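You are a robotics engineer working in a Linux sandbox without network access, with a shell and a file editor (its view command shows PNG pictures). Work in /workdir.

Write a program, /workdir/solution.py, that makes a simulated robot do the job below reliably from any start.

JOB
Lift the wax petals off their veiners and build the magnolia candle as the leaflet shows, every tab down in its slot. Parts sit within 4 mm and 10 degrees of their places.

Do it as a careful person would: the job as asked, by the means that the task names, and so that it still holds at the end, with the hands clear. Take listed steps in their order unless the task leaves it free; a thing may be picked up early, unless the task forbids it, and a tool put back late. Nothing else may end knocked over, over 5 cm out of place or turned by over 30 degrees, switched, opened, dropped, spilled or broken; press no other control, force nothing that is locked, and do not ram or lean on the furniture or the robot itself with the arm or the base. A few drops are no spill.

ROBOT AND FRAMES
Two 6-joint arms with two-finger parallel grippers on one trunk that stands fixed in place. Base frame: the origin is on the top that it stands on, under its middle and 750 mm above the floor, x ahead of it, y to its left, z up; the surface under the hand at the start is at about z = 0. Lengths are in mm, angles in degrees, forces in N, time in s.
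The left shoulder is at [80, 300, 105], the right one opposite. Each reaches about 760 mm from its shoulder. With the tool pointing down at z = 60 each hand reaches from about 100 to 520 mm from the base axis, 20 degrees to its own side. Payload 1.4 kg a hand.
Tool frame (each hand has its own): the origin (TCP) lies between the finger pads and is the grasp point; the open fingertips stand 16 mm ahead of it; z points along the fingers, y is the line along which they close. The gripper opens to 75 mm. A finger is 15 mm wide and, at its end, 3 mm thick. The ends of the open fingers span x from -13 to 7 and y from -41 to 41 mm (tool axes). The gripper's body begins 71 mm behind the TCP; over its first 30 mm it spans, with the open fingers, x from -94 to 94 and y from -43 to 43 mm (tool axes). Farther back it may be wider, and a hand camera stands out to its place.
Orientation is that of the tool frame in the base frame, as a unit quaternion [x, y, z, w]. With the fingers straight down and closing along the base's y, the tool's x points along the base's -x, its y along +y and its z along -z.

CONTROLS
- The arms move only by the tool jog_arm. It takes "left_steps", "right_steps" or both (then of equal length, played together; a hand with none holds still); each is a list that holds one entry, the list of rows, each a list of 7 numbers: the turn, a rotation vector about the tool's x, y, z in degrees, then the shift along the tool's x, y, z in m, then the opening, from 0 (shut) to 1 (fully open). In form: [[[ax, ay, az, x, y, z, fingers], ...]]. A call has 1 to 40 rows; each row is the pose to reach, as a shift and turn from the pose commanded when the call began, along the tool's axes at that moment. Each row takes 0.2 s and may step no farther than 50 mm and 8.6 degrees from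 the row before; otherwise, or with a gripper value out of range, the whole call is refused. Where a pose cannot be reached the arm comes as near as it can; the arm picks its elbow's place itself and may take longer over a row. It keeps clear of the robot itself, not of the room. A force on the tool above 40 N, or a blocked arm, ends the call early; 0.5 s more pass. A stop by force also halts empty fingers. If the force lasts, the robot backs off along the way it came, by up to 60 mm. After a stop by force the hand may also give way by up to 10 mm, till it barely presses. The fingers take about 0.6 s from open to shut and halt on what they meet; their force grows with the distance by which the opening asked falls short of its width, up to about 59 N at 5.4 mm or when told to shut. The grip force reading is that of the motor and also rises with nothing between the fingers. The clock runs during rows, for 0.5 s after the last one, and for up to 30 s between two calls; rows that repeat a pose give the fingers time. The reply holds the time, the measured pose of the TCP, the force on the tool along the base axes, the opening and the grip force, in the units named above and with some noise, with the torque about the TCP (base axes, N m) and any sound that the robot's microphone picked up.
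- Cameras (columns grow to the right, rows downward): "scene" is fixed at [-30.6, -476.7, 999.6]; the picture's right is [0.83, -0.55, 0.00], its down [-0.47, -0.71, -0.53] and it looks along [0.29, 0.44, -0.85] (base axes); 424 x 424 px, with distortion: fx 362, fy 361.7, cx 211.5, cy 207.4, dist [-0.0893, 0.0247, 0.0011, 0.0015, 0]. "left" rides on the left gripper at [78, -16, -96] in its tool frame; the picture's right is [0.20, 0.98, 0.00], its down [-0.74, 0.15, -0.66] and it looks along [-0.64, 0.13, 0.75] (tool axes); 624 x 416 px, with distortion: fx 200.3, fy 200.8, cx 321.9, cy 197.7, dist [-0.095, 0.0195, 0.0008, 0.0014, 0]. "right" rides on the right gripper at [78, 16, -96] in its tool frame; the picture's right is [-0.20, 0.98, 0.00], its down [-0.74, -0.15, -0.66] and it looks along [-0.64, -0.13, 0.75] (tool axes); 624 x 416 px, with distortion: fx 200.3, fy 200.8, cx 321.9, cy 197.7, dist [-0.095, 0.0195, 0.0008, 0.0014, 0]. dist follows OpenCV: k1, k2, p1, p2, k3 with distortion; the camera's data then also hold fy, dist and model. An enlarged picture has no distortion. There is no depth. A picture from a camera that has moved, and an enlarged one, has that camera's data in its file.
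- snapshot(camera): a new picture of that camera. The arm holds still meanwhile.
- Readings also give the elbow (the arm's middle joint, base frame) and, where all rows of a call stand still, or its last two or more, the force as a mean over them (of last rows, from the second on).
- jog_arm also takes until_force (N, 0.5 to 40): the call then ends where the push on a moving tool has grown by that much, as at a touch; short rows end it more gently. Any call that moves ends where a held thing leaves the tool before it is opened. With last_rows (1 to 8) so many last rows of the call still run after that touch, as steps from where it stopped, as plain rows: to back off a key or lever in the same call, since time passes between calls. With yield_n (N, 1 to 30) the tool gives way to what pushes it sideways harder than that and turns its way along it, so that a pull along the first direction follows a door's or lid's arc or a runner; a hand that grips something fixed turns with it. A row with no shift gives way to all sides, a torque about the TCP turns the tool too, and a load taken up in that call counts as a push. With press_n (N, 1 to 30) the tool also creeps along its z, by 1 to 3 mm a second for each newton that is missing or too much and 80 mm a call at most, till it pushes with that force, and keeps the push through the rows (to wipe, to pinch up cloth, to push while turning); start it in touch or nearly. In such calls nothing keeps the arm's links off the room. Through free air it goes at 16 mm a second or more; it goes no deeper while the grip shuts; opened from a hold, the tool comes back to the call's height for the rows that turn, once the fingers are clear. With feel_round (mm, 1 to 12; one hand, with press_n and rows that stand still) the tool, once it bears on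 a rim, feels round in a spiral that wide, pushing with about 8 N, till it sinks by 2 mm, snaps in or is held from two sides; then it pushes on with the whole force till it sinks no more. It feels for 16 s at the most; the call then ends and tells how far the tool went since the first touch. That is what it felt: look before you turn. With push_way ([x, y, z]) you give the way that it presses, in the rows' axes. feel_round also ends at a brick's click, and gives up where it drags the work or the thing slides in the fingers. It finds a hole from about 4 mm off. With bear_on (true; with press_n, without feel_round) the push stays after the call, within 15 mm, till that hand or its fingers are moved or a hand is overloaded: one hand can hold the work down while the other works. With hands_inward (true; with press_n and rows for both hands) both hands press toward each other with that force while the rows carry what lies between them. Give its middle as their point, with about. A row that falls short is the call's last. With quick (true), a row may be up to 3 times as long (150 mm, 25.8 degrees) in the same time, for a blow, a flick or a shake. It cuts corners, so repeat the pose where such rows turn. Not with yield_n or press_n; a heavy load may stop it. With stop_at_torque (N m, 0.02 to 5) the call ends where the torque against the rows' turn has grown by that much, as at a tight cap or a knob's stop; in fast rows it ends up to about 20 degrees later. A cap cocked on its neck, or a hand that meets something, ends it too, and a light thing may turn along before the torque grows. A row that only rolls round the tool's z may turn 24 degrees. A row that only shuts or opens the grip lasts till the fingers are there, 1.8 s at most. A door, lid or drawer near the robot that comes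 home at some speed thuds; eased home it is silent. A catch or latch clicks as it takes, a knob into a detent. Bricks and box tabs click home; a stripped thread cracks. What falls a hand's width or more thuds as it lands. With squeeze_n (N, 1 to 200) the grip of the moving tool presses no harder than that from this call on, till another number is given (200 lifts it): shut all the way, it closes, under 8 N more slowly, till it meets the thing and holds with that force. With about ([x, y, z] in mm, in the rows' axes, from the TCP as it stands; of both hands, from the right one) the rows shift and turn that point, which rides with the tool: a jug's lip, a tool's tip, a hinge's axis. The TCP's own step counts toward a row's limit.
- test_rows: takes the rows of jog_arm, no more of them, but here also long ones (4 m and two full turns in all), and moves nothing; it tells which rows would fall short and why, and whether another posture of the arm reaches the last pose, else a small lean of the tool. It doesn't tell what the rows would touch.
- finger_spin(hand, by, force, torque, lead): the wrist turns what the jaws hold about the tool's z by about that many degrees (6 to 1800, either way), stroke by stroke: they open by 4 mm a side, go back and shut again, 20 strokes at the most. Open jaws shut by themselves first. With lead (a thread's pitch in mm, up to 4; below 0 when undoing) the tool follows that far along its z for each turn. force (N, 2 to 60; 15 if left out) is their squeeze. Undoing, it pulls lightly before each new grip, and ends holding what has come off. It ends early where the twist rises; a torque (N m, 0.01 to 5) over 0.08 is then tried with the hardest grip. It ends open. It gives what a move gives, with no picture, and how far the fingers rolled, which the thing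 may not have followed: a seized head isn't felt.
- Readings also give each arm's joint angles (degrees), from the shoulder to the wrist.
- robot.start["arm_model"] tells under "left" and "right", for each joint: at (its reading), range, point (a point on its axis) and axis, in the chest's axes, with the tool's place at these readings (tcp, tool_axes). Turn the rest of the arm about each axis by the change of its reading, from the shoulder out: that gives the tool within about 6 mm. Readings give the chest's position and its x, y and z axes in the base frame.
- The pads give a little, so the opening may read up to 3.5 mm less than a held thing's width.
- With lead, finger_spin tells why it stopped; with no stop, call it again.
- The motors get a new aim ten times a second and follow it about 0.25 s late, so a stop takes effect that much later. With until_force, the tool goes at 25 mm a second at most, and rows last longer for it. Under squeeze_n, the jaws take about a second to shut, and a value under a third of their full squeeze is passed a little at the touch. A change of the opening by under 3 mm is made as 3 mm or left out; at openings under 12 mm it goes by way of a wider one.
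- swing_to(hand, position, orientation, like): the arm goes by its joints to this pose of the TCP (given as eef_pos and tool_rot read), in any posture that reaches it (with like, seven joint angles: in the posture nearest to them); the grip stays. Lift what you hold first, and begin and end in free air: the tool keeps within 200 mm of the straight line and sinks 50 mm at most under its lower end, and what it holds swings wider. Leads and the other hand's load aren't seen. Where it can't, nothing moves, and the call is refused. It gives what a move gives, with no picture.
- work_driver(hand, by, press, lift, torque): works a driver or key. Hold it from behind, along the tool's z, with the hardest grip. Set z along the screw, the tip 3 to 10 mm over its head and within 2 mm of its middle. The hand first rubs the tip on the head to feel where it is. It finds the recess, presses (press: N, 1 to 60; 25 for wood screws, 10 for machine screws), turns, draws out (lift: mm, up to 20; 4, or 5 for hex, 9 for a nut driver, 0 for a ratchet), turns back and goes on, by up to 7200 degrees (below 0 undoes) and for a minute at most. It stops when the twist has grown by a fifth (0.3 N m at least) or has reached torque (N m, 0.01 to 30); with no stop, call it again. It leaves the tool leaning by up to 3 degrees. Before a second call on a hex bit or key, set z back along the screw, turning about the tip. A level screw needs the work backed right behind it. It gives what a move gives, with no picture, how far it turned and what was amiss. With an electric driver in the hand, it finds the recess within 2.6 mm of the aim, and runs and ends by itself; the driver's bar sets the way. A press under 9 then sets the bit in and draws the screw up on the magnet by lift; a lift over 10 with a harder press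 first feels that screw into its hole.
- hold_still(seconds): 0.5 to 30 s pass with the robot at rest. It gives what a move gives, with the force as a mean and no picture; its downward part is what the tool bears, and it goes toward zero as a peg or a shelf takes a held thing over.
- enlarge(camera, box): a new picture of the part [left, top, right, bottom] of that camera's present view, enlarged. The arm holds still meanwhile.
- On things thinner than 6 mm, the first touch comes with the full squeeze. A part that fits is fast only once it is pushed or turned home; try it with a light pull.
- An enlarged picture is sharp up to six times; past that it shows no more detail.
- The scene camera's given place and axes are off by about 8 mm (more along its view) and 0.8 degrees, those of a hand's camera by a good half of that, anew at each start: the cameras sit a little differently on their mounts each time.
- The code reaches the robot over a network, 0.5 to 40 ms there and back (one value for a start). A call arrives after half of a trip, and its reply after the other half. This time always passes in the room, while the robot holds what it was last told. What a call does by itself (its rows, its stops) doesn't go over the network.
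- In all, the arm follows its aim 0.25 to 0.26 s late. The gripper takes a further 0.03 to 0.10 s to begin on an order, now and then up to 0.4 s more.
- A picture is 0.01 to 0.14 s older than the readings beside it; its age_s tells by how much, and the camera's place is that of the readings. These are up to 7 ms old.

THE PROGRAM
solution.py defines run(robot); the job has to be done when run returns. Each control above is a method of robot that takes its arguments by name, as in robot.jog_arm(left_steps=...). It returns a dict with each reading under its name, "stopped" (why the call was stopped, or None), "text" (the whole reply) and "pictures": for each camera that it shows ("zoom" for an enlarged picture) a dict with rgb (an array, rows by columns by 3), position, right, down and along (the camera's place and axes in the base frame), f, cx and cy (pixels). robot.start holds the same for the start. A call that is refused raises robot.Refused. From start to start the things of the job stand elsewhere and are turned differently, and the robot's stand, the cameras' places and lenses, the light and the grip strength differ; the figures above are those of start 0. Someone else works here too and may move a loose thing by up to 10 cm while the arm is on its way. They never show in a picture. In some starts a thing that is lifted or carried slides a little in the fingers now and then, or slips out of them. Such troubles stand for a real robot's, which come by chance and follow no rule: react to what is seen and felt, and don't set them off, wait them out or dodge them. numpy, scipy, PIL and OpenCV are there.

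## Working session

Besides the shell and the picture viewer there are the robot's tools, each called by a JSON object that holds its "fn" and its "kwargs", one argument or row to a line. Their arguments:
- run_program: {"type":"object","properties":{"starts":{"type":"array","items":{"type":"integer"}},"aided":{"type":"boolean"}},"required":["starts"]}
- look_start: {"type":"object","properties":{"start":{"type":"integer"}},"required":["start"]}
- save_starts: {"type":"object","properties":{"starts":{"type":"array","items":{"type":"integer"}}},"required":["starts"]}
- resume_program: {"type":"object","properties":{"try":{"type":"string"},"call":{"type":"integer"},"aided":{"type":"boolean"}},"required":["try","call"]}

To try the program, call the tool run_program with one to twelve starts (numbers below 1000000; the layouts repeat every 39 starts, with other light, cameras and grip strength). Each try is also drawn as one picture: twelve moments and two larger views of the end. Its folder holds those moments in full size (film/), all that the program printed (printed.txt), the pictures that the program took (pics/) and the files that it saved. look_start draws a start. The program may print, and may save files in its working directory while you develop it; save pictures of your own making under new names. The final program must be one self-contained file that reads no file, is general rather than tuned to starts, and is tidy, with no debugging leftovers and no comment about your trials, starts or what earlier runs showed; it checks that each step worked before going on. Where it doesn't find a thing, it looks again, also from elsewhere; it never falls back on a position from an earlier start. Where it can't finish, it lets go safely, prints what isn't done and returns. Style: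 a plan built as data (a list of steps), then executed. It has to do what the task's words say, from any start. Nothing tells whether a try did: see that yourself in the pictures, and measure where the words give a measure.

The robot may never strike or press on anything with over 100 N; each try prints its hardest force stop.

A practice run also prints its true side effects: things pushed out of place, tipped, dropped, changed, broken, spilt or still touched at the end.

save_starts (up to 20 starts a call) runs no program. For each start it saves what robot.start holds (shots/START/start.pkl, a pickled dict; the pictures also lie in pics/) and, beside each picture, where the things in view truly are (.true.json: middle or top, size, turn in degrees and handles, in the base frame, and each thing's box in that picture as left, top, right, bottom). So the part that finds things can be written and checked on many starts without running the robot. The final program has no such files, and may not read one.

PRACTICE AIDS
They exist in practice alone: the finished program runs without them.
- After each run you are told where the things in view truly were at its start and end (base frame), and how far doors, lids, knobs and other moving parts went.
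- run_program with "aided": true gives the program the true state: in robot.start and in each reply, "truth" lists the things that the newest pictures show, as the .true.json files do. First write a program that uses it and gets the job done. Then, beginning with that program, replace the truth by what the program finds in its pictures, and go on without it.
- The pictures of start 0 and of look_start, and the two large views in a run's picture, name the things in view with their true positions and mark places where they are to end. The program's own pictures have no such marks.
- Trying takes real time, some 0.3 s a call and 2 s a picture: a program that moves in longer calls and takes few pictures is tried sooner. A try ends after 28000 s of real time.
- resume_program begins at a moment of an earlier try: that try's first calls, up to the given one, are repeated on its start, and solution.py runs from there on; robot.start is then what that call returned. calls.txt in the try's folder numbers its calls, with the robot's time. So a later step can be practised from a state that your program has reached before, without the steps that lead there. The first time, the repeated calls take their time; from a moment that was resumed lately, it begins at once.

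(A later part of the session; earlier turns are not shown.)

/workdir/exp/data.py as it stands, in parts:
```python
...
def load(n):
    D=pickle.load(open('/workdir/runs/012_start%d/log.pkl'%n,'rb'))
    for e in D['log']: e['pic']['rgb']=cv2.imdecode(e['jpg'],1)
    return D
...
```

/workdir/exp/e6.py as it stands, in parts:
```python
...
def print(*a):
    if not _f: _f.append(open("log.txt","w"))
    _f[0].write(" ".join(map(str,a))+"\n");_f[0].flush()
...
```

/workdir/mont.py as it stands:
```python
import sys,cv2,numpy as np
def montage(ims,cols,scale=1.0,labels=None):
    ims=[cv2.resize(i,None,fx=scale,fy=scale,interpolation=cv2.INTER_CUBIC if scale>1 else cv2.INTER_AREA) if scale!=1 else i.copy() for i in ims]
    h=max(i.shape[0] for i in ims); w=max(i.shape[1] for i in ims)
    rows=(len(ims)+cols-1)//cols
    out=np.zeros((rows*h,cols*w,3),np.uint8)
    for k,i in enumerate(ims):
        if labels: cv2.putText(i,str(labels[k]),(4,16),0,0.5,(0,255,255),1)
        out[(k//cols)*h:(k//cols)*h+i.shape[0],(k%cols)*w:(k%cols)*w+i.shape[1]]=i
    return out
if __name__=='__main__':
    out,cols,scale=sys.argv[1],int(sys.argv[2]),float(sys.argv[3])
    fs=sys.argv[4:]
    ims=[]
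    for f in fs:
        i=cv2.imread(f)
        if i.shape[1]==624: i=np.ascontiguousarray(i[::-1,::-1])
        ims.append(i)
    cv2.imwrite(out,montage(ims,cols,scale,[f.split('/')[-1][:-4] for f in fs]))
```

```bash
cd /workdir && cat parts/e_vision.py parts/f_finding.py
```

```text
# ---------------------------------------------------------------- vision

@dataclass
class Estimate:
    """A pose, the covariance of a twist in its own frame, and the share of its outline that was found."""
    pose: np.ndarray
    cov: np.ndarray
    score: float = 0.0

    def loosened(self, degrees, mm, about=(0, 0, 0)):
        """The same, less sure by turns and shifts along the base axes about a point of the body."""
        carry = adjoint(pose(self.pose[:3, :3].T, about))
        return Estimate(self.pose, self.cov + carry @ spread(degrees, mm) @ carry.T, self.score)


def guess(T, degrees, mm, about=(0, 0, 0)):
    return Estimate(T, np.zeros((6, 6))).loosened(degrees, mm, about)


def sample(image, uv, interpolation=cv2.INTER_LINEAR):
    flat = uv.reshape(-1, 2).astype(np.float32)
    padded = np.resize(flat, (len(flat) // 1000 + 1, 1000, 2))
    values = cv2.remap(image, padded, None, interpolation)
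    return values.reshape((-1,) + image.shape[2:])[:len(flat)].reshape(uv.shape[:-1] + image.shape[2:])


class Picture:
    """A picture from a hand's camera; it is placed by that arm's present calibration."""

    def __init__(self, arm, data):
        self.arm, self.q, self.width, self.rgb = arm, arm.q, arm.width, data.get("rgb")
        self.focal = np.array([data["f"], data.get("fy", data["f"])])
        self.centre = np.array([data["cx"], data["cy"]])
        self.distortion = np.array(data.get("dist", np.zeros(5)), float)
        self.size = np.array(self.rgb.shape[1::-1])

    @property
    def camera(self):
        return self.arm.tool(self.q) @ self.arm.mount

    def pixels(self, local):
        """Where points in the camera's frame show in the picture."""
        flat = local[..., :2] / np.maximum(local[..., 2:], 1.0)
        if self.distortion.any():
            r2 = np.minimum((flat ** 2).sum(-1, keepdims=True), 6)
            flat = flat * (1 + self.distortion[0] * r2 + self.distortion[1] * r2 ** 2)
        return flat * self.focal + self.centre

    def project(self, points):
        return self.pixels(apply(inv(self.camera), points))

    def inside(self, uv, border=0):
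        return ((uv >= border) & (uv <= self.size - 1 - border)).all(-1)

    def lookup(self, image, points):
        return sample(image, self.project(points), cv2.INTER_NEAREST)

    def at_height(self, uv, height):
        """The points at a given height that show at these pixels."""
        flat = ((np.reshape(uv, (-1, 1, 2)) - self.centre) / self.focal)
        flat = cv2.undistortPoints(flat, np.eye(3), self.distortion)[:, 0]
        camera = self.camera
        rays = np.c_[flat, np.ones(len(flat))] @ camera[:3, :3].T
        return camera[:3, 3] + rays * (height - camera[2, 3]) / np.minimum(rays[:, 2:], -1e-3)

    def hand(self):
        return finger_mesh(self.width), self.arm.tool(self.q)

    def depths(self, bodies, behind=None):
        """Distance to the nearest of the (mesh, pose) pairs at each pixel."""
        image, corners, view = np.full(self.size[::-1], 1e4, np.float32), [np.zeros((0, 3, 3))], inv(self.camera)
        for mesh, T in bodies:
            corners.append(apply(view @ T, mesh.vertices)[mesh.faces[mesh.facing(inv(view @ T)[:3, 3])]])
        corners = np.concatenate(corners)
        uv = self.pixels(corners)
        shown = (corners[..., 2].min(1) > 10) & (uv.max(1) > 0).all(1) & (uv.min(1) < self.size).all(1)
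        depth, uv = corners[shown, :, 2].mean(1), np.round(uv[shown] * 16).astype(np.int32)
        for k in np.argsort(-depth):
            cv2.fillConvexPoly(image, uv[k], float(depth[k]), cv2.LINE_8, 4)
        return image if behind is None else np.minimum(image, behind)


def find_edges(picture, uv, normals, tints, reach):
    """Offset in pixels along each normal to the best edge within reach, and that edge's contrast."""
    step = max(0.5, reach / 14)
    offsets = step * np.arange(-int(reach / step) - 4, int(reach / step) + 5)
    line = uv[:, None] + offsets[:, None] * normals[:, None]
    aside = (normals[:, None, ::-1] * [1, -1]) * max(1.0, step)
    colours = sum(sample(picture.rgb, line + k * aside) * picture.arm.balance for k in (-1, 0, 1)) / 3
    light = colours.mean(2)
    profile = (colours * tints[:, None]).sum(2) / (0.6 * light + 0.4 * light.mean(1, keepdims=True) + 20)
    fall = -gaussian_filter1d(profile, max(0.8 / step, 0.8), axis=1, order=1) * max(2 / step, 2)
    k = (fall * np.exp(-0.35 * (offsets / reach) ** 2))[:, 3:-3].argmax(1) + 3
    before, peak, after = (fall[np.arange(len(k)), k + i] for i in (-1, 0, 1))
    between = np.clip(0.5 * (before - after) / np.minimum(before - 2 * peak + after, -1e-9), -1, 1)
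    return offsets[k] + step * between, peak * (peak >= np.maximum(before, after))


def visible_outline(picture, body, T, cover):
    """The outline of a body (meshes with poses) at pose T, without what it hides itself or cover hides."""
    view = inv(picture.camera) @ T
    parts = []
    for mesh, P in body:
        points, ways, tints = mesh.outline(inv(view @ P)[:3, 3])
        parts.append((apply(P, points), ways @ P[:3, :3].T, tints, np.full(len(points), mesh is BASE)))
    points, ways, tints, engraved = map(np.concatenate, zip(*parts))
    uv, normals, depth = outline_in_picture(picture, view, points, ways)
    own = picture.depths([(mesh, T @ P) for mesh, P in body if mesh is not BASE])
    beyond = sample(own, uv + 2.5 * normals, cv2.INTER_NEAREST)
    outer = np.where(engraved, beyond > depth, beyond > depth + 15)
    seen = picture.inside(uv, 4) & (sample(cover, uv, cv2.INTER_NEAREST) > depth - 2)
    return points[outer & seen], ways[outer & seen], tints[outer & seen], outer.sum()


def outline_in_picture(picture, view, points, ways):
    local = apply(view, points)
    uv = picture.pixels(local)
    way = unit(picture.pixels(local + 0.1 * ways @ view[:3, :3].T) - uv)
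    return uv, way[:, ::-1] * [-1, 1], local[:, 2]


def cover_of(picture, others=()):
    """Depths of the fingers and of other bodies, a little widened."""
    return cv2.erode(picture.depths([picture.hand(), *others]), np.ones((11, 11), np.uint8))


def track(picture, body, prior, cover, reaches=(4, 2.5, 1.5, 0.8, 0.6)):
    """Fits a body's outline to the edges in an enlarged picture, searching within each reach (mm) in turn."""
    T, prior_weight = prior.pose, np.linalg.inv(prior.cov)
    for turn, reach in enumerate(reaches):
        if turn % 2 == 0:
            points, ways, tints, whole = visible_outline(picture, body, T, cover)
            if len(points) < 12:
                return Estimate(prior.pose, prior.cov)
        view = inv(picture.camera) @ T
        uv, normals, depth = outline_in_picture(picture, view, points, ways)
        scale = picture.focal[0] / depth
        offsets, contrast = find_edges(picture, uv, normals, tints, max(reach * np.median(scale), 2))
        gradient = np.c_[normals, -(normals * (uv - picture.centre)).sum(1) / picture.focal[0]] @ view[:3, :3]
        J, gaps, step = np.c_[np.cross(points, gradient), gradient], offsets / scale, np.zeros(6)
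        trust, noise = np.clip(contrast / 0.04 - 0.5, 0, 1), max(reach / 4, body[0][0].roughness, 0.4 / np.median(scale))
        for _ in range(5):
            agreement = trust / (1 + ((gaps - J @ step) / noise) ** 2)
            weighted = J.T * agreement / (3 * noise) ** 2
            information = weighted @ J + prior_weight
            step = np.linalg.solve(information, weighted @ gaps + prior_weight @ to_twist(inv(T) @ prior.pose))
        T = T @ from_twist(step)
    found = trust * np.exp(-0.5 * ((gaps - J @ step) / (2 * noise)) ** 2)
    return Estimate(T, np.linalg.inv(information), found.sum() / max(len(points), 0.4 * whole))


# ---------------------------------------------------------------- finding things

TABLE_COLOUR = np.array([0.85, 1, 0.85], np.float32)
BASE_BODY = [(BASE, np.eye(4))]
BASE_MIDDLE = np.array([0, 0, 30.0])


def white_balance(picture):
    """Gains that give the green table its usual colour in this camera."""
    colours = picture.rgb.reshape(-1, 3) + np.float32(1)
    ratios = colours / colours[:, 1:2]
    green = (ratios[:, 0] < 0.94) & (ratios[:, 2] < 0.96) & (colours[:, 1] > 50)
    return TABLE_COLOUR / np.median(ratios[green], 0) if green.mean() > 0.03 else picture.arm.balance


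def chroma(picture, blur=0.7):
    """Log ratios of red and blue to green, zero on the table, and the brightness of green."""
    colours = cv2.GaussianBlur(picture.rgb * picture.arm.balance, (0, 0), blur)
    red, green, blue = np.moveaxis(np.log(colours / TABLE_COLOUR + 2), -1, 0)
    return red - green, blue - green, colours[..., 1]


def pixels_per_mm(picture, point):
    return picture.focal[0] / max(apply(inv(picture.camera), point)[2], 20)


def match(picture, image, poses, probes, reach, step):
    """Slides each pose over the table to where its probes, (pixels, weights), score best in the image."""
    steps = np.arange(-reach, reach + 0.1, step)
    shifts, middle = grid(steps, steps, [0]), poses[:, :3, 3].mean(0)
    slide = (picture.project(middle + shifts) - picture.project(middle))[:, None]
    image = cv2.GaussianBlur(image.astype(np.float32), (0, 0), 0.6 * step * pixels_per_mm(picture, middle))
    scores = np.array([sample(image, uv + slide) @ weights for uv, weights in probes])
    return pose(at=shifts[scores.argmax(1)]) @ poses, scores.max(1)


def lime_spots(picture):
    """Places on the table where a patch of the base's colour and size shows, the likeliest first."""
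    red, blue, green = chroma(picture)
    lime = cv2.morphologyEx(np.uint8((blue < -0.13) & (red < 0.12) & (green > 35)), cv2.MORPH_CLOSE, np.ones((5, 5)))
    spots = []
    for contour in cv2.findContours(lime, cv2.RETR_EXTERNAL, cv2.CHAIN_APPROX_NONE)[0]:
        if len(contour) > 30:
            rim = picture.at_height(cv2.convexHull(contour), 25)
            (x, y), radius = cv2.minEnclosingCircle(np.float32(rim[:, :2]))
            area = cv2.contourArea(np.float32(rim[:, :2]))
            if 30 < radius < 62 and area > 1800 and 100 < x < 650 and abs(y) < 550:
                spots.append((abs(radius - 43) / 10 - area / (np.pi * radius ** 2) * 3, x, y))
    return [np.array([x, y, BASE_MIDDLE[2]]) for _, x, y in sorted(spots)]


def find_base(picture, spot):
    """The base's pose, as an arm that may not be calibrated yet sees it near the given spot."""
    ring = lambda radius, height, first: rot("z", np.arange(first, 360, 72))[:, :, 0] * radius + height * UP
    dark = np.concatenate([ring(32, 27, 36), ring(18, 35, 0), ring(0, 35, 0), ring(52, 14, 0), ring(52, 14, 36)])
    bright = np.concatenate([ring(32, 28, 0), ring(32, 28, 14), ring(32, 28, 58), ring(20, 36, 36), ring(11, 36, 0)])
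    lime = (picture.rgb * picture.arm.balance) @ np.float32([0, 1, -1])
    lime = np.clip(lime / np.percentile(lime, 98), 0.3, 0.8)
    yaw, nearer = grid(np.arange(-36, 36, 6), np.arange(-0.12, 0.13, 0.06)).T
    poses = pose(rot("z", yaw), spot - BASE_MIDDLE + nearer[:, None] * (picture.camera[:3, 3] - spot))
    weights = np.r_[-np.ones(len(dark)), np.ones(len(bright))]
    probes = [(uv, weights) for uv in picture.project(apply(poses, np.r_[dark, bright]))]
    poses, scores = match(picture, lime, poses, probes, 40, 2.5)
    cover = cover_of(picture)
    fits = [track(picture, BASE_BODY, guess(poses[k], 5, 15, BASE_MIDDLE), cover, (3, 2.5, 2, 1.5, 1, 0.6, 0.6))
            for k in np.argsort(-scores)[:3]]
    return max(fits, key=lambda fit: fit.score)


def find_fingers(picture):
    """Where the fingers really are in a picture of them."""
    body, cover = [(finger_mesh(picture.width, FINGER[:7]), np.eye(4))], picture.depths([])
    return track(picture, body, guess(picture.arm.tool(picture.q), 0.5, 3), cover, (5, 4, 3, 2, 1.2, 0.6, 0.6))


class Sighting:
    """A fit of the base or of the fingers, kept as the camera saw it."""

    def __init__(self, picture, fit, of_base):
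        self.picture, self.seen, self.of_base = picture, inv(picture.camera) @ fit.pose, of_base
        cov = fit.loosened(0.25, 0.8).cov if of_base else fit.loosened(0.5, 0.1).cov
        self.whitening = np.linalg.cholesky(np.linalg.inv(cov)).T

    def error(self, base):
        picture = self.picture
        error = inv(picture.camera @ self.seen) @ (base if self.of_base else picture.arm.tool(picture.q))
        fifths = np.round(heading(error) / 72)
        error = self.whitening @ to_twist(error @ pose(rot("z", -72 * fifths)))
        return error / (1 + error @ error / 40) ** 0.25


def calibrate(arms, sightings, base):
    """Fits the joints' offsets and the cameras' mounts to the sightings; returns the base's pose."""
    sizes = np.tile(np.r_[np.full(6, 2.0), np.radians([0.5] * 3), 3, 3, 8], len(arms))

    def placed(x):
        for arm, values in zip(arms, (x[3:] * sizes).reshape(-1, 12)):
            arm.offsets, arm.mount_error = values[:6], values[6:]
        return pose(rot("z", x[2]), [x[0], x[1], 0])

    def residuals(x):
        T = placed(x)
        return np.concatenate([x[3:]] + [sighting.error(T) for sighting in sightings])

    present = np.concatenate([np.r_[arm.offsets, arm.mount_error] for arm in arms]) / sizes
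    return placed(least_squares(residuals, np.r_[base[:2, 3], heading(base), present], ftol=1e-4, max_nfev=25).x)


def colour_masks(picture):
    """Pixels of each kind's colour. A white petal may blush at its root and fade to cream at its tip."""
    red, blue, green = chroma(picture)
    lit = green > 55
    pink = lit & (red > 0.41) & (blue > 0.17)
    return {WHITE: (green > 85) & (red + blue > 0.36) & (blue > 0.07) & ~pink, PINK: pink,
            HEART: lit & (red > 0.22) & (blue < -0.42)}


def likeness(picture, kind):
    """How well each pixel suits the kind, from 0 to 1."""
    red, blue, green = chroma(picture)
    if kind is HEART:
        return np.clip((red - blue - 0.55) / 0.3, 0, 1)
    if kind is PINK:
        return np.clip((red + blue - 0.3) / 0.3, 0, 1)
    pale = np.clip((red - 0.05) / 0.1, 0, 1) * np.clip((blue + 0.08) / 0.06, 0, 1) * np.clip((green - 65) / 30, 0, 1)
    rosy, bright = (red + blue - 0.33) / 0.04, (green / np.median(green) - 1.55) / 0.35
    return pale * (0.6 + 0.4 * np.clip(np.maximum(rosy, bright), 0, 1))


def colour_spots(picture):
    """(kind, place on the table) of every patch that may be a part."""
    spots = []
    for kind, mask in colour_masks(picture).items():
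        room = cv2.distanceTransform(cv2.morphologyEx(np.uint8(mask), cv2.MORPH_CLOSE, np.ones((3, 3))), cv2.DIST_L2, 3)
        for _ in range(25):
            _, radius, _, uv = cv2.minMaxLoc(room)
            if radius < 1.9:
                break
            place = picture.at_height(uv, kind.usual_height)[0]
            scale = pixels_per_mm(picture, place)
            cv2.circle(room, uv, int(max(radius * 1.5, 30 * scale)), 0, -1)
            if 4 < radius / scale < 45 and -60 < place[0] < 720 and abs(place[1]) < 800:
                spots.append((kind, place))
    return spots


def resting(kind, R, middle):
    """Poses with the given orientations that touch the table, their middles over the given place."""
    at = np.r_[middle[:2], 0] - R @ kind.middle
    at[..., 2] = -(kind.mesh.vertices @ R[..., 2, :, None]).min((-1, -2))
    return pose(R, at)


def refit(kind, start, pictures, covers, reaches):
    """Carries an estimate through the pictures in turn, allowing for the arm's error between them."""
    scores = []
    for picture, cover in zip(pictures, covers):
        prior = start.loosened(0.4, 1.2, kind.middle) if scores else start
        start = track(picture, kind.whole, prior, cover, reaches)
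        scores.append(start.score)
    return Estimate(start.pose, start.cov, np.mean(scores))


def find_part(kind, place, pictures, others=(), reach=27):
    """The pose of a part of this kind near a place that fits the pictures best, as the last one sees it."""
    covers, first = [cover_of(picture, others) for picture in pictures], pictures[0]
    eye, image = first.camera[:3, 3], likeness(first, kind)
    best = Estimate(np.eye(4), np.eye(6))
    for attitudes, degrees, mm, enough in (([(kind.rest_tilt, 0)], 1.5, 2.5, 0.8), (kind.other_attitudes, 12, 6, 0)):
        R = np.concatenate([rot("z", np.arange(0, 360, 15 if tilt or kind is not HEART else 360)) @ rot("x", roll)
                            @ rot("y", tilt) for tilt, roll in attitudes])
        poses = resting(kind, R, place)
        middles = apply(poses, kind.middle)
        poses[:, :2, 3] += np.outer((middles[:, 2] - place[2]) / (eye[2] - place[2]), eye[:2] - place[:2])
        probes = []
        for T in poses:
            points, ways, _ = kind.mesh.outline(apply(inv(T), eye))
            uv, normals, depth = outline_in_picture(first, inv(first.camera) @ T, points[::3], ways[::3])
            normals *= 2.2 * first.focal[0] / depth[:, None]
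            probes.append((np.r_[uv - normals, uv + normals], np.repeat([1, -0.8], len(uv)) / (len(uv) + 20)))
        poses, scores = match(first, image, poses, probes, reach, 3)
        for _ in range(3 if enough else 9):
            T = poses[scores.argmax()]
            start = guess(T, [degrees, degrees, 12], [8, 8, mm], kind.middle)
            fit = refit(kind, start, pictures, covers, (5, 4, 3, 2, 1.2, 0.7, 0.7))
            fit.score *= np.clip(pictures[-1].lookup(likeness(pictures[-1], kind), apply(fit.pose, kind.inner)).mean() / 0.5, 0, 1)
            best = fit if fit.score > best.score + (0 if enough else 0.02) else best
            scores[np.trace(poses[:, :3, :3] @ T[:3, :3].T, axis1=1, axis2=2) > 2.75] = -9
            if best.score > 0.8 or scores.max() < 0:
                break
        if best.score > enough:
            break
    return best
```

```bash
cd /workdir && cat parts/g_planning.py; cat build.sh
```

```text
# ---------------------------------------------------------------- grasps and moves

FINGER_TIP = FINGER[0, 0]
SLOT_DEPTH = 14.0
SLOTS = {WHITE: OUTER_SLOTS, HEART: [CENTRE_HOLE], PINK: INNER_SLOTS}     # in the order of building
SPINS = {WHITE: np.eye(4)[None], PINK: np.eye(4)[None], HEART: pose(rot("z", np.arange(0, 360, 20)))}
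TIP_AIR = 0.8       # left between the fingertips and the table


def seat_of(kind, slot):
    """The pose, on the base, of a part whose tab is down in that slot."""
    return SLOTS[kind][slot] @ pose(at=-kind.foot - SLOT_DEPTH * UP)


@dataclass(eq=False)
class Grasp:
    pose: np.ndarray    # the tool in the part's frame
    width: float        # of the part between the pads
    opening: float      # on the way in
    give: float         # how much higher it may be taken to spare the table
    cost: float
    for_slots: bool = True


def tool_at(point, R, depth):
    return pose(R, point - R @ [0.5, 0, FINGER_TIP - depth])


def rim_grasps(kind, along, depth, leans, **sizes):
    """Across the blade by its two rims, with the camera over the tab or over the tip."""
    rim = kind.body[:, 8:10].mean(1)
    point = np.array([np.interp(along, BLADE_RINGS, rim[:, 0]), 0, np.interp(along, BLADE_RINGS, rim[:, 2])])
    return [Grasp(tool_at(point, rot("y", -lean) @ DOWN @ rot("z", spin), depth), cost=abs(lean) / 200, **sizes)
            for lean in leans for spin in (0, 180)]


def tab_grasps(kind, height):
    """By the tab, to draw a petal whose rims are hemmed in out into the open."""
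    R = rot("y", kind.rest_tilt)
    point = height * UP
    depth = R[2] @ point - (kind.mesh.vertices @ R[2]).min() - TIP_AIR
    grasps = []
    for (lean, spin), roll in itertools.product([(0, 180), (-15, 180), (-30, 180), (-28, 0)], (-20, 0, 20)):
        level = rot("y", lean) @ DOWN @ rot("z", spin)
        corner = [6.7 if spin else -5.0, 0, FINGER_TIP]
        at = [depth * np.tan(np.radians(-lean - (0 if spin else 40))).clip(max=0), 0, -depth] - level @ corner
        at[2] += max(0, -depth - apply(pose(level, at), [-corner[0], 0, FINGER_TIP])[2])
        grasps.append(Grasp(pose(R.T @ rot("x", roll), point) @ pose(level, at), 10, 19, 5, 1.5 + abs(roll) / 80, False))
    return grasps


GRASPS = {
    WHITE: rim_grasps(WHITE, 0.61, 7, range(-8, 50, 8), width=54.5, opening=66, give=3.5) + tab_grasps(WHITE, -2.5),
    PINK: rim_grasps(PINK, 0.75, 5, range(-8, 66, 6), width=38, opening=48, give=1.8) + tab_grasps(PINK, 0),
    HEART: [Grasp(tool_at(17 * UP, rot("y", lean) @ DOWN, 9), 21, 38, 4, abs(lean) / 40) for lean in range(-45, 50, 15)]}


def hand_distance(points, width):
    """Least distance from the hand to points in the tool frame; below zero if one is inside it."""
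    x, y, z = np.moveaxis(points, -1, 0)
    back, front, inner, outer = (np.interp(-z, -FINGER[:, 0], column) for column in FINGER[:, 1:].T)
    y = abs(y) - width / 2
    finger = np.stack([np.maximum(0.76 * (back - x), x - front), np.maximum(inner - y, y - outer), z - FINGER_TIP], -1)
    palm = np.stack([abs(x) - 100, y - 30, z + 66], -1)
    return np.minimum(*(norm(np.maximum(d, 0)) + np.minimum(d.max(-1), 0) for d in (finger, palm))).min(-1)


def slot_clearances(kind, grip, width):
    """The hand's distance at a slot from the earlier layers, then from a part in each next slot round."""
    layers = list(SLOTS)[:list(SLOTS).index(kind)]
    below = [apply(seat_of(k, s), k.skin) for k in layers for s in range(len(SLOTS[k]))]
    groups = [np.concatenate([BASE.vertices] + below)]
    groups += [apply(seat_of(kind, s), kind.skin) for s in range(1, len(SLOTS[kind]))]
    view = inv(seat_of(kind, 0) @ grip)
    return np.array([hand_distance(apply(view, points), width) for points in groups])


@functools.cache
def clearances_of(kind):
    return np.array([slot_clearances(kind, grasp.pose, grasp.width + 5) - 99 * (not grasp.for_slots)
                     for grasp in GRASPS[kind]])


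def crowding(clearances, slot, taken):
    """Cost of working at a slot while those in the set taken are filled."""
    count = clearances.shape[-1]
    least = clearances[..., [0] + [(s - slot) % count for s in taken if s != slot]].min(-1)
    return np.where(least > 0.5, np.exp(-(least.clip(0.5) - 2) / 1.5), np.inf)


def above_table(T, grasp, floor=0.0):
    """How far the tool must be raised for its open fingertips to clear the table."""
    return np.maximum(floor + TIP_AIR - apply(T, finger_points(grasp.opening)[:16])[..., 2].min(-1), 0)


def posture_cost(obstacles, tools, opening, rise, on_table):
    """Cost of holding the tool at each pose and rise mm over it; infinite where it can't be done."""
    arm = obstacles.arm
    q = arm.solve(tools)
    free = np.minimum(margin(q), margin(arm.solve(raised(tools, rise))))
    cost, can = np.full(free.shape, np.inf), free > 1.5
    reach = norm(tools[can][:, :2, 3] - [60, 300 * arm.side])
    total = np.exp(-(free[can] - 2) / 4) + np.maximum(reach - 430, 0) / 200
    fingers, palm = obstacles.hand_room(q[can], opening, obstacles.heights, obstacles.medium)
    total += 0.4 * np.maximum(8 - palm, 0) + np.where(palm < 3, 3, 0)
    if on_table:
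        points = apply(tools[can], finger_points(opening))
        near = [obstacles.above(heights, points) for heights in (obstacles.tight, obstacles.medium)]
        total += sum(weight * np.clip(-air, 0, 15) for weight, air in zip((0.5, 0.12, 0.03), [fingers] + near))
    cost[can] = np.where(total < 25, total, np.inf)
    return cost


def table_cost(obstacles, kind, poses, grasp):
    """Cost of a grasp on a part at each pose, and the turn about its own axis that gives it."""
    tools = poses[:, None] @ SPINS[kind] @ grasp.pose
    lift = above_table(tools, grasp, np.minimum(apply(poses, kind.mesh.vertices)[..., 2].min(-1), 3)[:, None])
    cost = posture_cost(obstacles, raised(tools, lift), grasp.opening, 25, True)
    cost += np.where(lift > grasp.give, np.inf, 0.5 * (lift / grasp.give) ** 2)
    return cost.min(1), cost.argmin(1)


def slot_cost(obstacles, kind, base, grasp):
    """Cost of a grasp at each slot, apart from crowding, and the turn that gives it."""
    seats = base @ np.array([seat_of(kind, s) for s in range(len(SLOTS[kind]))])
    cost = posture_cost(obstacles, seats[:, None] @ SPINS[kind] @ grasp.pose, grasp.width + 5, 32, False)
    return cost.min(1), cost.argmin(1)


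class Planner:
    """Finds the cheapest chain of moves that fills a kind's slots. A part that can't go straight to a slot
    is set down on the table, or stood in another slot, and taken anew. A move costs 1 and more for its risks."""

    def __init__(self, kind, base, rests, table_maps, flower_maps):
        self.kind, self.base, self.rests = kind, base, rests
        self.table_maps, self.flower_maps = table_maps, flower_maps
        self.grasps, self.slots = GRASPS[kind], range(len(SLOTS[kind]))
        self.at_rest = np.array([[table_cost(m, kind, rests, g)[0] for g in self.grasps] for m in table_maps.values()])
        self.at_slot = np.array([[slot_cost(m, kind, base, g)[0] for g in self.grasps] for m in flower_maps.values()])
        self.taking = 1 + np.array([grasp.cost for grasp in self.grasps])
        self.sets = [frozenset(c) for n in range(len(self.slots), -1, -1) for c in itertools.combinations(self.slots, n)]
        self.work = {taken: np.stack([self.at_slot[..., s] + crowding(clearances_of(kind), s, taken)
                                      for s in self.slots], -1) for taken in self.sets}
        self.to_finish = {taken: 0.0 if len(taken) == len(self.slots) else 200.0 for taken in self.sets}
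        for taken in self.sets[1:] * 4:
            self.to_finish[taken] = min(self.to_finish[taken], self.adding(taken), self.restanding(taken)[0])

    def delivery(self, work, taken):
        """Cost of seating the held part in each slot and finishing from there."""
        return work + [np.inf if s in taken else self.to_finish[taken | {s}] for s in self.slots]

    def adding(self, taken):
        return (self.at_rest.min(-1) + self.taking + self.delivery(self.work[taken], taken).min(-1)).min()

    def restanding(self, taken):
        """(cost, slot, costs by arm and grasp) of the best move of a seated part to another slot."""
        options = [(np.inf, None, None)]
        for slot in taken:
            work = self.work[taken - {slot}]
            onward = np.delete(self.delivery(work, taken - {slot}), slot, -1).min(-1, initial=np.inf)
            costs = work[..., slot] + self.taking + onward
            options.append((costs.min(), slot, costs))
        return min(options, key=lambda option: option[0])

    def values(self, taken):
        """Cost to finish with a part in each arm and grasp, and with a part on each resting place."""
        in_hand = self.delivery(self.work[taken], taken).min(-1)
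        for _ in range(3):
            resting_value = (self.at_rest + (self.taking + in_hand)[..., None]).min((0, 1))
            in_hand = np.minimum(in_hand, (self.at_rest + resting_value).min(-1))
        return in_hand, resting_value

    def destination(self, arm, grasp, taken, penalties):
        """(slot or None, pose) where the part that is held with this grasp should go."""
        to_slots, slot_spins = slot_cost(self.flower_maps[arm], self.kind, self.base, grasp)
        clearances = slot_clearances(self.kind, grasp.pose, grasp.width + 5) - 99 * (not grasp.for_slots)
        to_slots = self.delivery(to_slots + [crowding(clearances, s, taken) + penalties[s] for s in self.slots], taken)
        to_rests, rest_spins = table_cost(self.table_maps[arm], self.kind, self.rests, grasp)
        to_rests += np.minimum(self.values(taken)[1], 400)
        if min(to_slots.min(), to_rests.min()) == np.inf:
            raise Setback(f"there is nowhere to put the {self.kind.name} as it is held")
        if to_slots.min() <= to_rests.min():
            slot = int(to_slots.argmin())
            return slot, self.base @ seat_of(self.kind, slot) @ SPINS[self.kind][slot_spins[slot]]
        rest = to_rests.argmin()
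        return None, self.rests[rest] @ SPINS[self.kind][rest_spins[rest]]
#!/bin/bash
cd /workdir; cat parts/*.py > lib.py
```

```bash
cd /workdir && cat exp/e6.py; cat exp/mock.py; cat exp/data.py; cat exp/t5.py
```

```text
import pickle,time,json
np.set_printoptions(precision=2,suppress=True,linewidth=170)
_f=[]
def print(*a):
    if not _f: _f.append(open("log.txt","w"))
    _f[0].write(" ".join(map(str,a))+"\n");_f[0].flush()
def project(arm,X):
    c=apply(inv(arm.tool()@arm.mount),X);u=c[:2]/c[2];L=arm.lens;k1,k2=L['dist'][:2];r2=u@u
    return u*(1+k1*r2+k2*r2*r2)*L['f']+[L['cx'],L['cy']],c
def run(robot):
    A={h:Arm(robot,h) for h in SIDES};room=Room();log=[];things={}
    def note(r):
        for t in r.get('truth') or []:
            things[(t['name'],tuple(t['centre']))]=t
    note(robot.start)
    def keep(a,r,key,tag,X=None):
        p=r['pictures'][key];note(r)
        log.append(dict(arm=a.name,q=a.q.copy(),tag=tag,X=X,width=a.width,jpg=cv2.imencode('.png',p['rgb'])[1],pic={k:v for k,v in p.items() if k!='rgb'}))
    def zoom(a,X,size,tag):
        u,c=project(a,X);hh=max(size/2*a.lens['f']/c[2],35);w=1.5*hh
        if c[2]<20 or not(25<u[0]<599 and 25<u[1]<391): return False
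        x0=np.clip(u[0]-w,0,624-2*w);y0=np.clip(u[1]-hh,0,416-2*hh)
        keep(a,robot.enlarge(camera=a.name,box=[int(x0),int(y0),int(x0+2*w),int(y0+2*hh)]),'zoom',tag,X);return True
    for a in A.values():
        t0=a.q.copy();a.synchronise();print('sync',a.q-t0)
    O={h:Obstacles(a,room.heights()) for h,a in A.items()}
    park={h:np.array([0,-25,100,84,0,0.]) for h in A}
    for h,a in A.items(): a.follow(O[h].lifted(a.q,70));a.follow([np.r_[a.q[0],park[h][1:]],park[h]]);print(a.tool()[:3,3])
    seen={}
    def base():
        for t in things.values():
            x,y=t['centre'][:2]
            if t['name']=='flower base': return np.array([x,y,25.])
            if t['name']=='small casting veiner' and x in(392,342):
                for d in(200,285):
                    if (y+d)%50==45: return np.array([x-57,y+d,25.])
            if t['name']=='large casting veiner' and x in(399,349):
                for d in(200,285):
                    if (y-d)%50==45: return np.array([x-64,y-d,25.])
    for h,a in sorted(A.items(),key=lambda e:-e[1].side*(base()[1] if base() is not None else 1)):
        s=a.side;done=[]
        for tx,ty,ex,ey in((390,60,360,90),(200,60,220,90),(200,420,230,330),(430,400,380,330),(330,230,300,230)):
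            X=np.array([tx,ty*s,0.]);E=np.array([ex,ey*s,320.]);t0=time.process_time()
            q,eye=O[h].viewpoints(X,(280,340),75);cost=norm(eye-E)/30+abs(q-a.q).max(1)/80;k=cost.argmin();r=O[h].route(q[k],75);t1=time.process_time()
            a.follow(r,rest=3);print(h,X,len(q),eye[k],a.q-q[k],'%.2f'%(t1-t0))
            keep(a,robot.snapshot(camera=h),h,'survey')
            B=base()
            if B is not None and project(a,B)[0][1]<215: zoom(a,B,150,'base')
            for key,t in list(things.items()):
                if 'petal' in t['name'] or 'heart' in t['name'] or ('veiner' in t['name'] and t['centre'][1]%2==0):
                    X=np.array(t['centre'][:2]+[12]);u,c=project(a,X);e=(a.tool()@a.mount)[:3,3]
                    if seen.get(key,0)<(1 if 'veiner' in key[0] else 2) and u[1]<190 and angle_between(e-X,UP)<42 and zoom(a,X,120,t['name']): seen[key]=seen.get(key,0)+1
        B=base();q,eye=O[h].viewpoints(B,(170,230,300,400),75);dist=norm(eye-B);ok=angle_between(eye-B,UP)<50;q,dist=q[ok],dist[ok];done=[a.q]
        w=np.array([2,1.5,1.5,1.5,1,.4])
        for i in range(7):
            k=(np.min([norm((q-d)*w) for d in done],0)-dist/6).argmax();done.append(q[k]);
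            try: a.follow(O[h].route(q[k],75),rest=3)
            except Setback as e: print(e,q[k]);continue
            print(h,'cal',q[k],dist[k],a.q-q[k]);zoom(a,B,150,'base')
            if i in(1,4): keep(a,robot.snapshot(camera=h),h,'survey')
            if i in(0,3):
                for o in((75,30) if i==0 else (55,)):
                    a.set_fingers(o);zoom(a,apply(a.tool(),[0,0,-5]),100,'fingers')
                a.set_fingers(75)
        a.follow(O[h].route(park[h],75));print(a.band_bias)
        if B[1]*s>0: a.follow([park[h]+[55*s,0,0,0,0,0]])
        q0=a.q.copy();a.synchronise();print('sync',a.q-q0)
    pickle.dump(dict(log=log,things=list(things.values()),mount={h:a.nominal_mount for h,a in A.items()},lens={h:{k:v for k,v in a.lens.items() if k!='rgb'} for h,a in A.items()}),open('log.pkl','wb'))
import pickle,json,glob,os,sys,numpy as np
from scipy.spatial.transform import Rotation
class Mock:
    class Refused(Exception): pass
    def __init__(s,n,G):
        s.G=G;s.start=pickle.load(open('/workdir/shots/%d/start.pkl'%n,'rb'));s.truth=[t for f in glob.glob('/workdir/shots/%d/pics/*.true.json'%n) for t in json.load(open(f))['things']];s.start['truth']=s.truth
        s.q={h:G['Arm'](s,h).q for h in G['SIDES']};s.t=0;s.w={h:75. for h in s.q};s.calls=0
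    def reply(s,**k):
        r=dict(stopped=None,text='',truth=s.truth,time_s=s.t,**k);s.calls+=1;s.t+=.5
        for h,q in s.q.items():
            d=s.G['SIDES'][h];r[h+'_joint angles']=[-d*q[0],q[1],0,q[2],q[3],90+d*q[4],-d*q[5]];r[h+'_eef_pos']=s.G['forward'](d,q)[:3,3];r[h+'_gripper_width']=s.w[h]
        return r
    def swing_to(s,**k): return s.reply()
    def hold_still(s,seconds): s.t+=seconds;return s.reply()
    def jog_arm(s,**k):
        G=s.G
        for h in s.q:
            if h+'_steps' in k:
                d=G['SIDES'][h];T=G['forward'](d,s.q[h]);rows=np.array(k[h+'_steps'][0]);s.t+=.2*len(rows)
                P=T@G['from_twist'](np.c_[np.radians(rows[:,:3]),rows[:,3:6]*1000]);A=np.r_[[T],P];tw=G['to_twist'](G['inv'](A[:-1])@A[1:])
                assert G['norm'](tw[:,3:]).max()<50 and np.degrees(G['norm'](tw[:,:3])).max()<8.6
                q=G['inverse'](d,P);assert G['margin'](q).min()>-.5,q[G['margin'](q).argmin()];s.q[h]=q[-1];s.w[h]=rows[-1,6]*75
        return s.reply()
    def snapshot(s,camera): return s.reply(pictures=s.start['pictures'])
    def enlarge(s,camera,box): return s.reply(pictures={'zoom':s.start['pictures'][camera]})
if __name__=='__main__':
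    os.makedirs('/tmp/mock',exist_ok=True);os.chdir('/tmp/mock')
    for n in map(int,sys.argv[1:]):
        G={};exec(compile(open('/workdir/solution.py').read(),'/workdir/solution.py','exec'),G);m=Mock(n,G);G['run'](m);print(n,m.t,m.calls)
import sys,pickle,numpy as np,cv2,time
sys.path.insert(0,'/workdir')
from mont import montage
np.set_printoptions(precision=2,suppress=True,linewidth=170)
def load(n):
    D=pickle.load(open('/workdir/runs/012_start%d/log.pkl'%n,'rb'))
    for e in D['log']: e['pic']['rgb']=cv2.imdecode(e['jpg'],1)
    return D
def bgr(e): return np.ascontiguousarray(e['pic']['rgb'][::-1,::-1,::-1])
from lib import *
class FakeArm(Arm):
    def __init__(s,name,mount):
        s.name=name;s.side=SIDES[name];s.offsets=np.zeros(6);s.mount_error=np.zeros(6);s.nominal_mount=mount;s.balance=np.ones(3,np.float32)
def pictures(n):
    D=load(n);A={h:FakeArm(h,D['mount'][h]) for h in SIDES};P=[]
    for e in D['log']:
        a=A[e['arm']];a.q=e['q'];a.width=e['width'];p=Picture(a,e['pic']);p.tag=e['tag'];p.X=e['X'];P.append(p)
    return A,P,D['things']
def draw(p,uvs,scale=1.5,crop=None,r=1.0):
    im=cv2.resize(np.ascontiguousarray(p.rgb[:,:,::-1]),None,fx=scale,fy=scale,interpolation=cv2.INTER_CUBIC)
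    cols=[(255,0,0),(0,0,255),(0,255,255),(255,255,0),(255,0,255)]*9
    for c,uv in zip(cols,uvs):
        for u in uv:
            if np.isfinite(u).all() and abs(u).max()<5000: cv2.circle(im,tuple(np.round(((u+0.5)*scale-0.5)*16).astype(int)),int(16*r),c,-1,cv2.LINE_AA,4)
    if crop is not None:
        a=np.concatenate(uvs);lo=np.maximum(((a.min(0)-crop)*scale).astype(int),0);hi=((a.max(0)+crop)*scale).astype(int);im=im[lo[1]:hi[1],lo[0]:hi[0]]
    return np.ascontiguousarray(im[::-1,::-1])
def outl(p,body,T,cover=None):
    pts=visible_outline(p,body,T,cover_of(p) if cover is None else cover)[0];return p.project(apply(T,pts))
def calibrated(n):
    A,P,th=pictures(n);base,c=pickle.load(open('/workdir/exp/cal.pkl','rb'))[n]
    for h,a in A.items(): a.offsets,a.mount_error,a.balance=c[h]
    return A,P,th,base
from data import *
for kind in (WHITE,PINK):
    L=resting(kind,rot('y',kind.rest_tilt),[0,0]);C=clearances_of(kind);print(kind.name,len(kind.skin))
    for g,c in zip(GRASPS[kind],C):
        T=L@g.pose;B=g.pose[0,0]>0 if g.for_slots else T[0,0]>0
        if not g.for_slots and abs(T[1,2])>.1: continue
        own=hand_distance(apply(inv(g.pose),kind.skin),g.width+ (2 if g.for_slots else 1))
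        print('B' if B else 'A','phi %3.0f'%np.degrees(np.arctan2(g.pose[0,2],-g.pose[2,2])),'lift %.1f'%above_table(T,g),'palm %3.0f'%apply(T,palm_points(1,g.opening))[:,2].min(),'own %.1f'%own,np.round(c,1) if g.for_slots else '',end='\n' if B else '   |   ')
A={h:FakeArm(h,np.eye(4)) for h in SIDES}
for B in ([335,45],[335,145],[335,245],[285,-5],[335,-155]):
  for kind in (WHITE,HEART,PINK):
    t0=time.process_time()
    H=np.zeros(CELLS,np.float32);x,y=np.moveaxis(CELL_CENTRES,-1,0);H=np.where((x>B[0]+175)&(abs(y-B[1])<215),np.minimum(1.4*(x-B[0]-170),270),0).astype(np.float32)
    for foot, radius, height in (((60, 300), 50, 160), ((60, -300), 50, 160), ((0, 0), 40, TALL)): H[disc(foot,radius)]=height
    M={a:Obstacles(a,H) for a in A.values()};rests=np.concatenate([resting(kind,rot('z',np.arange(0,360,30))@rot('y',kind.rest_tilt),s) for s in ([180,B[1]],[200,B[1]-100],[200,B[1]+100],[335,B[1]-140],[335,B[1]+140])])
    P=Planner(kind,pose(at=B+[0]),rests,M,M);taken=frozenset();o=[]
    while len(taken)<len(P.slots) and len(o)<12:
        r=P.restanding(taken)
        if r[0]<P.adding(taken)-.01:
            a,g=np.unravel_index(r[2].argmin(),r[2].shape);taken-={r[1]};d=P.delivery(P.work[taken],taken)[a,g];d[r[1]]=np.inf;s=int(d.argmin());pre='%d>'%r[1]
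        else:
            c=(P.at_rest.min(-1)+P.taking)[...,None]+P.delivery(P.work[taken],taken);a,g,s=np.unravel_index(c.argmin(),c.shape);pre=''
        G=P.grasps[g].pose;o.append('%s%d:%s%s%.0f(%.1f)'%(pre,s,'lr'[a],'B' if G[0,0]>0 else 'A',np.degrees(np.arctan2(G[0,2],-G[2,2])),P.work[taken][a,g,s]));taken|={int(s)}
    print(B,kind.name,'%.1f'%P.to_finish[frozenset()],' '.join(o),'%.2fs'%(time.process_time()-t0))
```

View /workdir/start0/pics/000_scene.png

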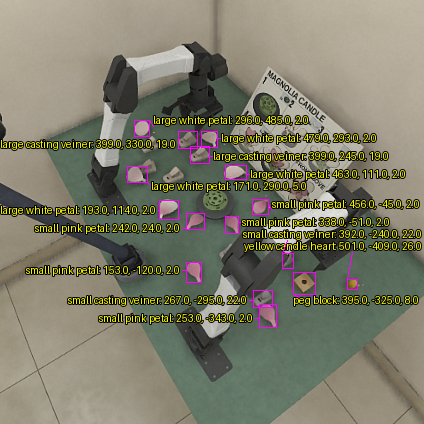

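```bash
cd /workdir && ls runs/012_start3 runs/012_start3/pics | head -70; cat runs/012_start3/printed.txt | head -40; head -30 runs/012_start3/calls.txt; ls shots shots/0 shots/0/pics; python3 -c "
import json;print(json.dumps(json.load(open('shots/0/pics/000_scene.true.json')))[:2500])"
```

```text
runs/012_start3:
calls.txt
film
film.png
log.pkl
log.txt
pics
printed.txt
solution.py

runs/012_start3/pics:
000_left.json
000_left.png
000_right.json
000_right.png
000_scene.json
000_scene.png
010_right.json
010_right.png
011_zoom.json
011_zoom.png
012_zoom.json
012_zoom.png
013_zoom.json
013_zoom.png
014_zoom.json
014_zoom.png
016_right.json
016_right.png
017_zoom.json
017_zoom.png
018_zoom.json
018_zoom.png
019_zoom.json
019_zoom.png
020_zoom.json
020_zoom.png
021_zoom.json
021_zoom.png
025_right.json
025_right.png
026_zoom.json
026_zoom.png
028_right.json
028_right.png
029_zoom.json
029_zoom.png
030_zoom.json
030_zoom.png
033_right.json
033_right.png
034_zoom.json
034_zoom.png
035_zoom.json
035_zoom.png
036_zoom.json
036_zoom.png
037_zoom.json
037_zoom.png
041_zoom.json
041_zoom.png
043_zoom.json
043_zoom.png
045_zoom.json
045_zoom.png
050_zoom.json
050_zoom.png
051_right.json
051_right.png
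054_zoom.json
1 0.8 s swing_to
2 1.5 s swing_to
3 3.4 s jog_arm
4 5.9 s jog_arm
5 7.9 s jog_arm
6 10.2 s jog_arm
7 13.7 s jog_arm
8 13.8 s snapshot
9 13.8 s enlarge
10 13.8 s enlarge
11 13.8 s enlarge
12 13.8 s enlarge
13 16.6 s jog_arm
14 16.6 s snapshot
15 16.6 s enlarge
16 16.7 s enlarge
17 16.7 s enlarge
18 16.7 s enlarge
19 16.8 s enlarge
20 21.5 s jog_arm
21 22.2 s jog_arm
22 22.2 s snapshot
23 22.3 s enlarge
24 24.8 s jog_arm
25 24.9 s snapshot
26 24.9 s enlarge
27 24.9 s enlarge
28 27.4 s jog_arm
29 27.5 s snapshot
30 27.5 s enlarge
shots:
0
1
10
11
12
13
14
15
16
17
18
19
2
3
4
5
6
7
8
9

shots/0:
pics
start.pkl

shots/0/pics:
000_left.json
000_left.png
000_left.true.json
000_right.json
000_right.png
000_right.true.json
000_scene.json
000_scene.png
000_scene.true.json
{"time_s": 0.0, "things": [{"name": "large white petal", "centre": [193.0, 114.0, 2.0], "size": [60.0, 54.0, 49.0], "yaw": 24.0, "tilt": 39, "foot_top_z": [-36.0, 40.0], "box": [159, 200, 178, 219]}, {"name": "large white petal", "centre": [171.0, 290.0, 5.0], "size": [60.0, 54.0, 49.0], "yaw": 96.0, "tilt": 43, "foot_top_z": [-41.0, 51.0], "box": [127, 166, 147, 182]}, {"name": "large white petal", "centre": [296.0, 485.0, 2.0], "size": [60.0, 54.0, 49.0], "yaw": -126.0, "tilt": 39, "foot_top_z": [-36.0, 40.0], "box": [134, 120, 149, 136]}, {"name": "large white petal", "centre": [479.0, 293.0, 2.0], "size": [60.0, 54.0, 49.0], "yaw": 84.0, "tilt": 39, "foot_top_z": [-36.0, 40.0], "box": [201, 131, 217, 147]}, {"name": "large white petal", "centre": [463.0, 111.0, 2.0], "size": [60.0, 54.0, 49.0], "yaw": 150.0, "tilt": 39, "foot_top_z": [-36.0, 40.0], "box": [225, 165, 246, 179]}, {"name": "small pink petal", "centre": [456.0, -45.0, 2.0], "size": [37.0, 39.0, 58.0], "yaw": -165.0, "tilt": 59, "foot_top_z":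 [-29.0, 32.0], "box": [252, 199, 268, 214]}, {"name": "small pink petal", "centre": [242.0, 24.0, 2.0], "size": [37.0, 39.0, 58.0], "yaw": 12.0, "tilt": 59, "foot_top_z": [-29.0, 32.0], "box": [186, 213, 204, 229]}, {"name": "small pink petal", "centre": [253.0, -343.0, 2.0], "size": [37.0, 39.0, 58.0], "yaw": 84.0, "tilt": 59, "foot_top_z": [-29.0, 32.0], "box": [259, 304, 276, 327]}, {"name": "small pink petal", "centre": [338.0, -51.0, 2.0], "size": [37.0, 39.0, 58.0], "yaw": 81.0, "tilt": 59, "foot_top_z": [-29.0, 32.0], "box": [225, 216, 238, 233]}, {"name": "small pink petal", "centre": [153.0, -120.0, 2.0], "size": [37.0, 39.0, 58.0], "yaw": 80.0, "tilt": 59, "foot_top_z": [-29.0, 32.0], "box": [186, 262, 201, 282]}, {"name": "yellow candle heart", "centre": [501.0, -409.0, 26.0], "size": [21.0, 21.0, 52.0], "yaw": 30.0, "tilt": 0, "foot_top_z": [0.0, 52.0], "box": [347, 279, 357, 289]}, {"name": "peg block", "centre": [395.0, -325.0, 8.0], "size": [45.0, 45.0, 16.0], "yaw": -90.0, "tilt": 0, "foot_top_z": [0.0, 16.0], "box": [293, 272, 315, 294]}, {"name": "large casting veiner", "centre": [399.0, 330.0, 19.0], "size": [67.0, 47.0, 38.0], "yaw": 0.0, "tilt": 0, "foot_top_z": [0.0, 38.0], "box": [178, 131, 197, 148]}, {"name": "large casting veiner", "centre": [399.0, 245.0, 19.0], "size": [67.0, 47.0, 38.0], "yaw": 0.0, "tilt": 0, "foot_top_z": [0.0, 38.0], "box": [190, 146, 209, 163]}, {"name": "small casting veiner", "centre": [392.0, -240.0,
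```

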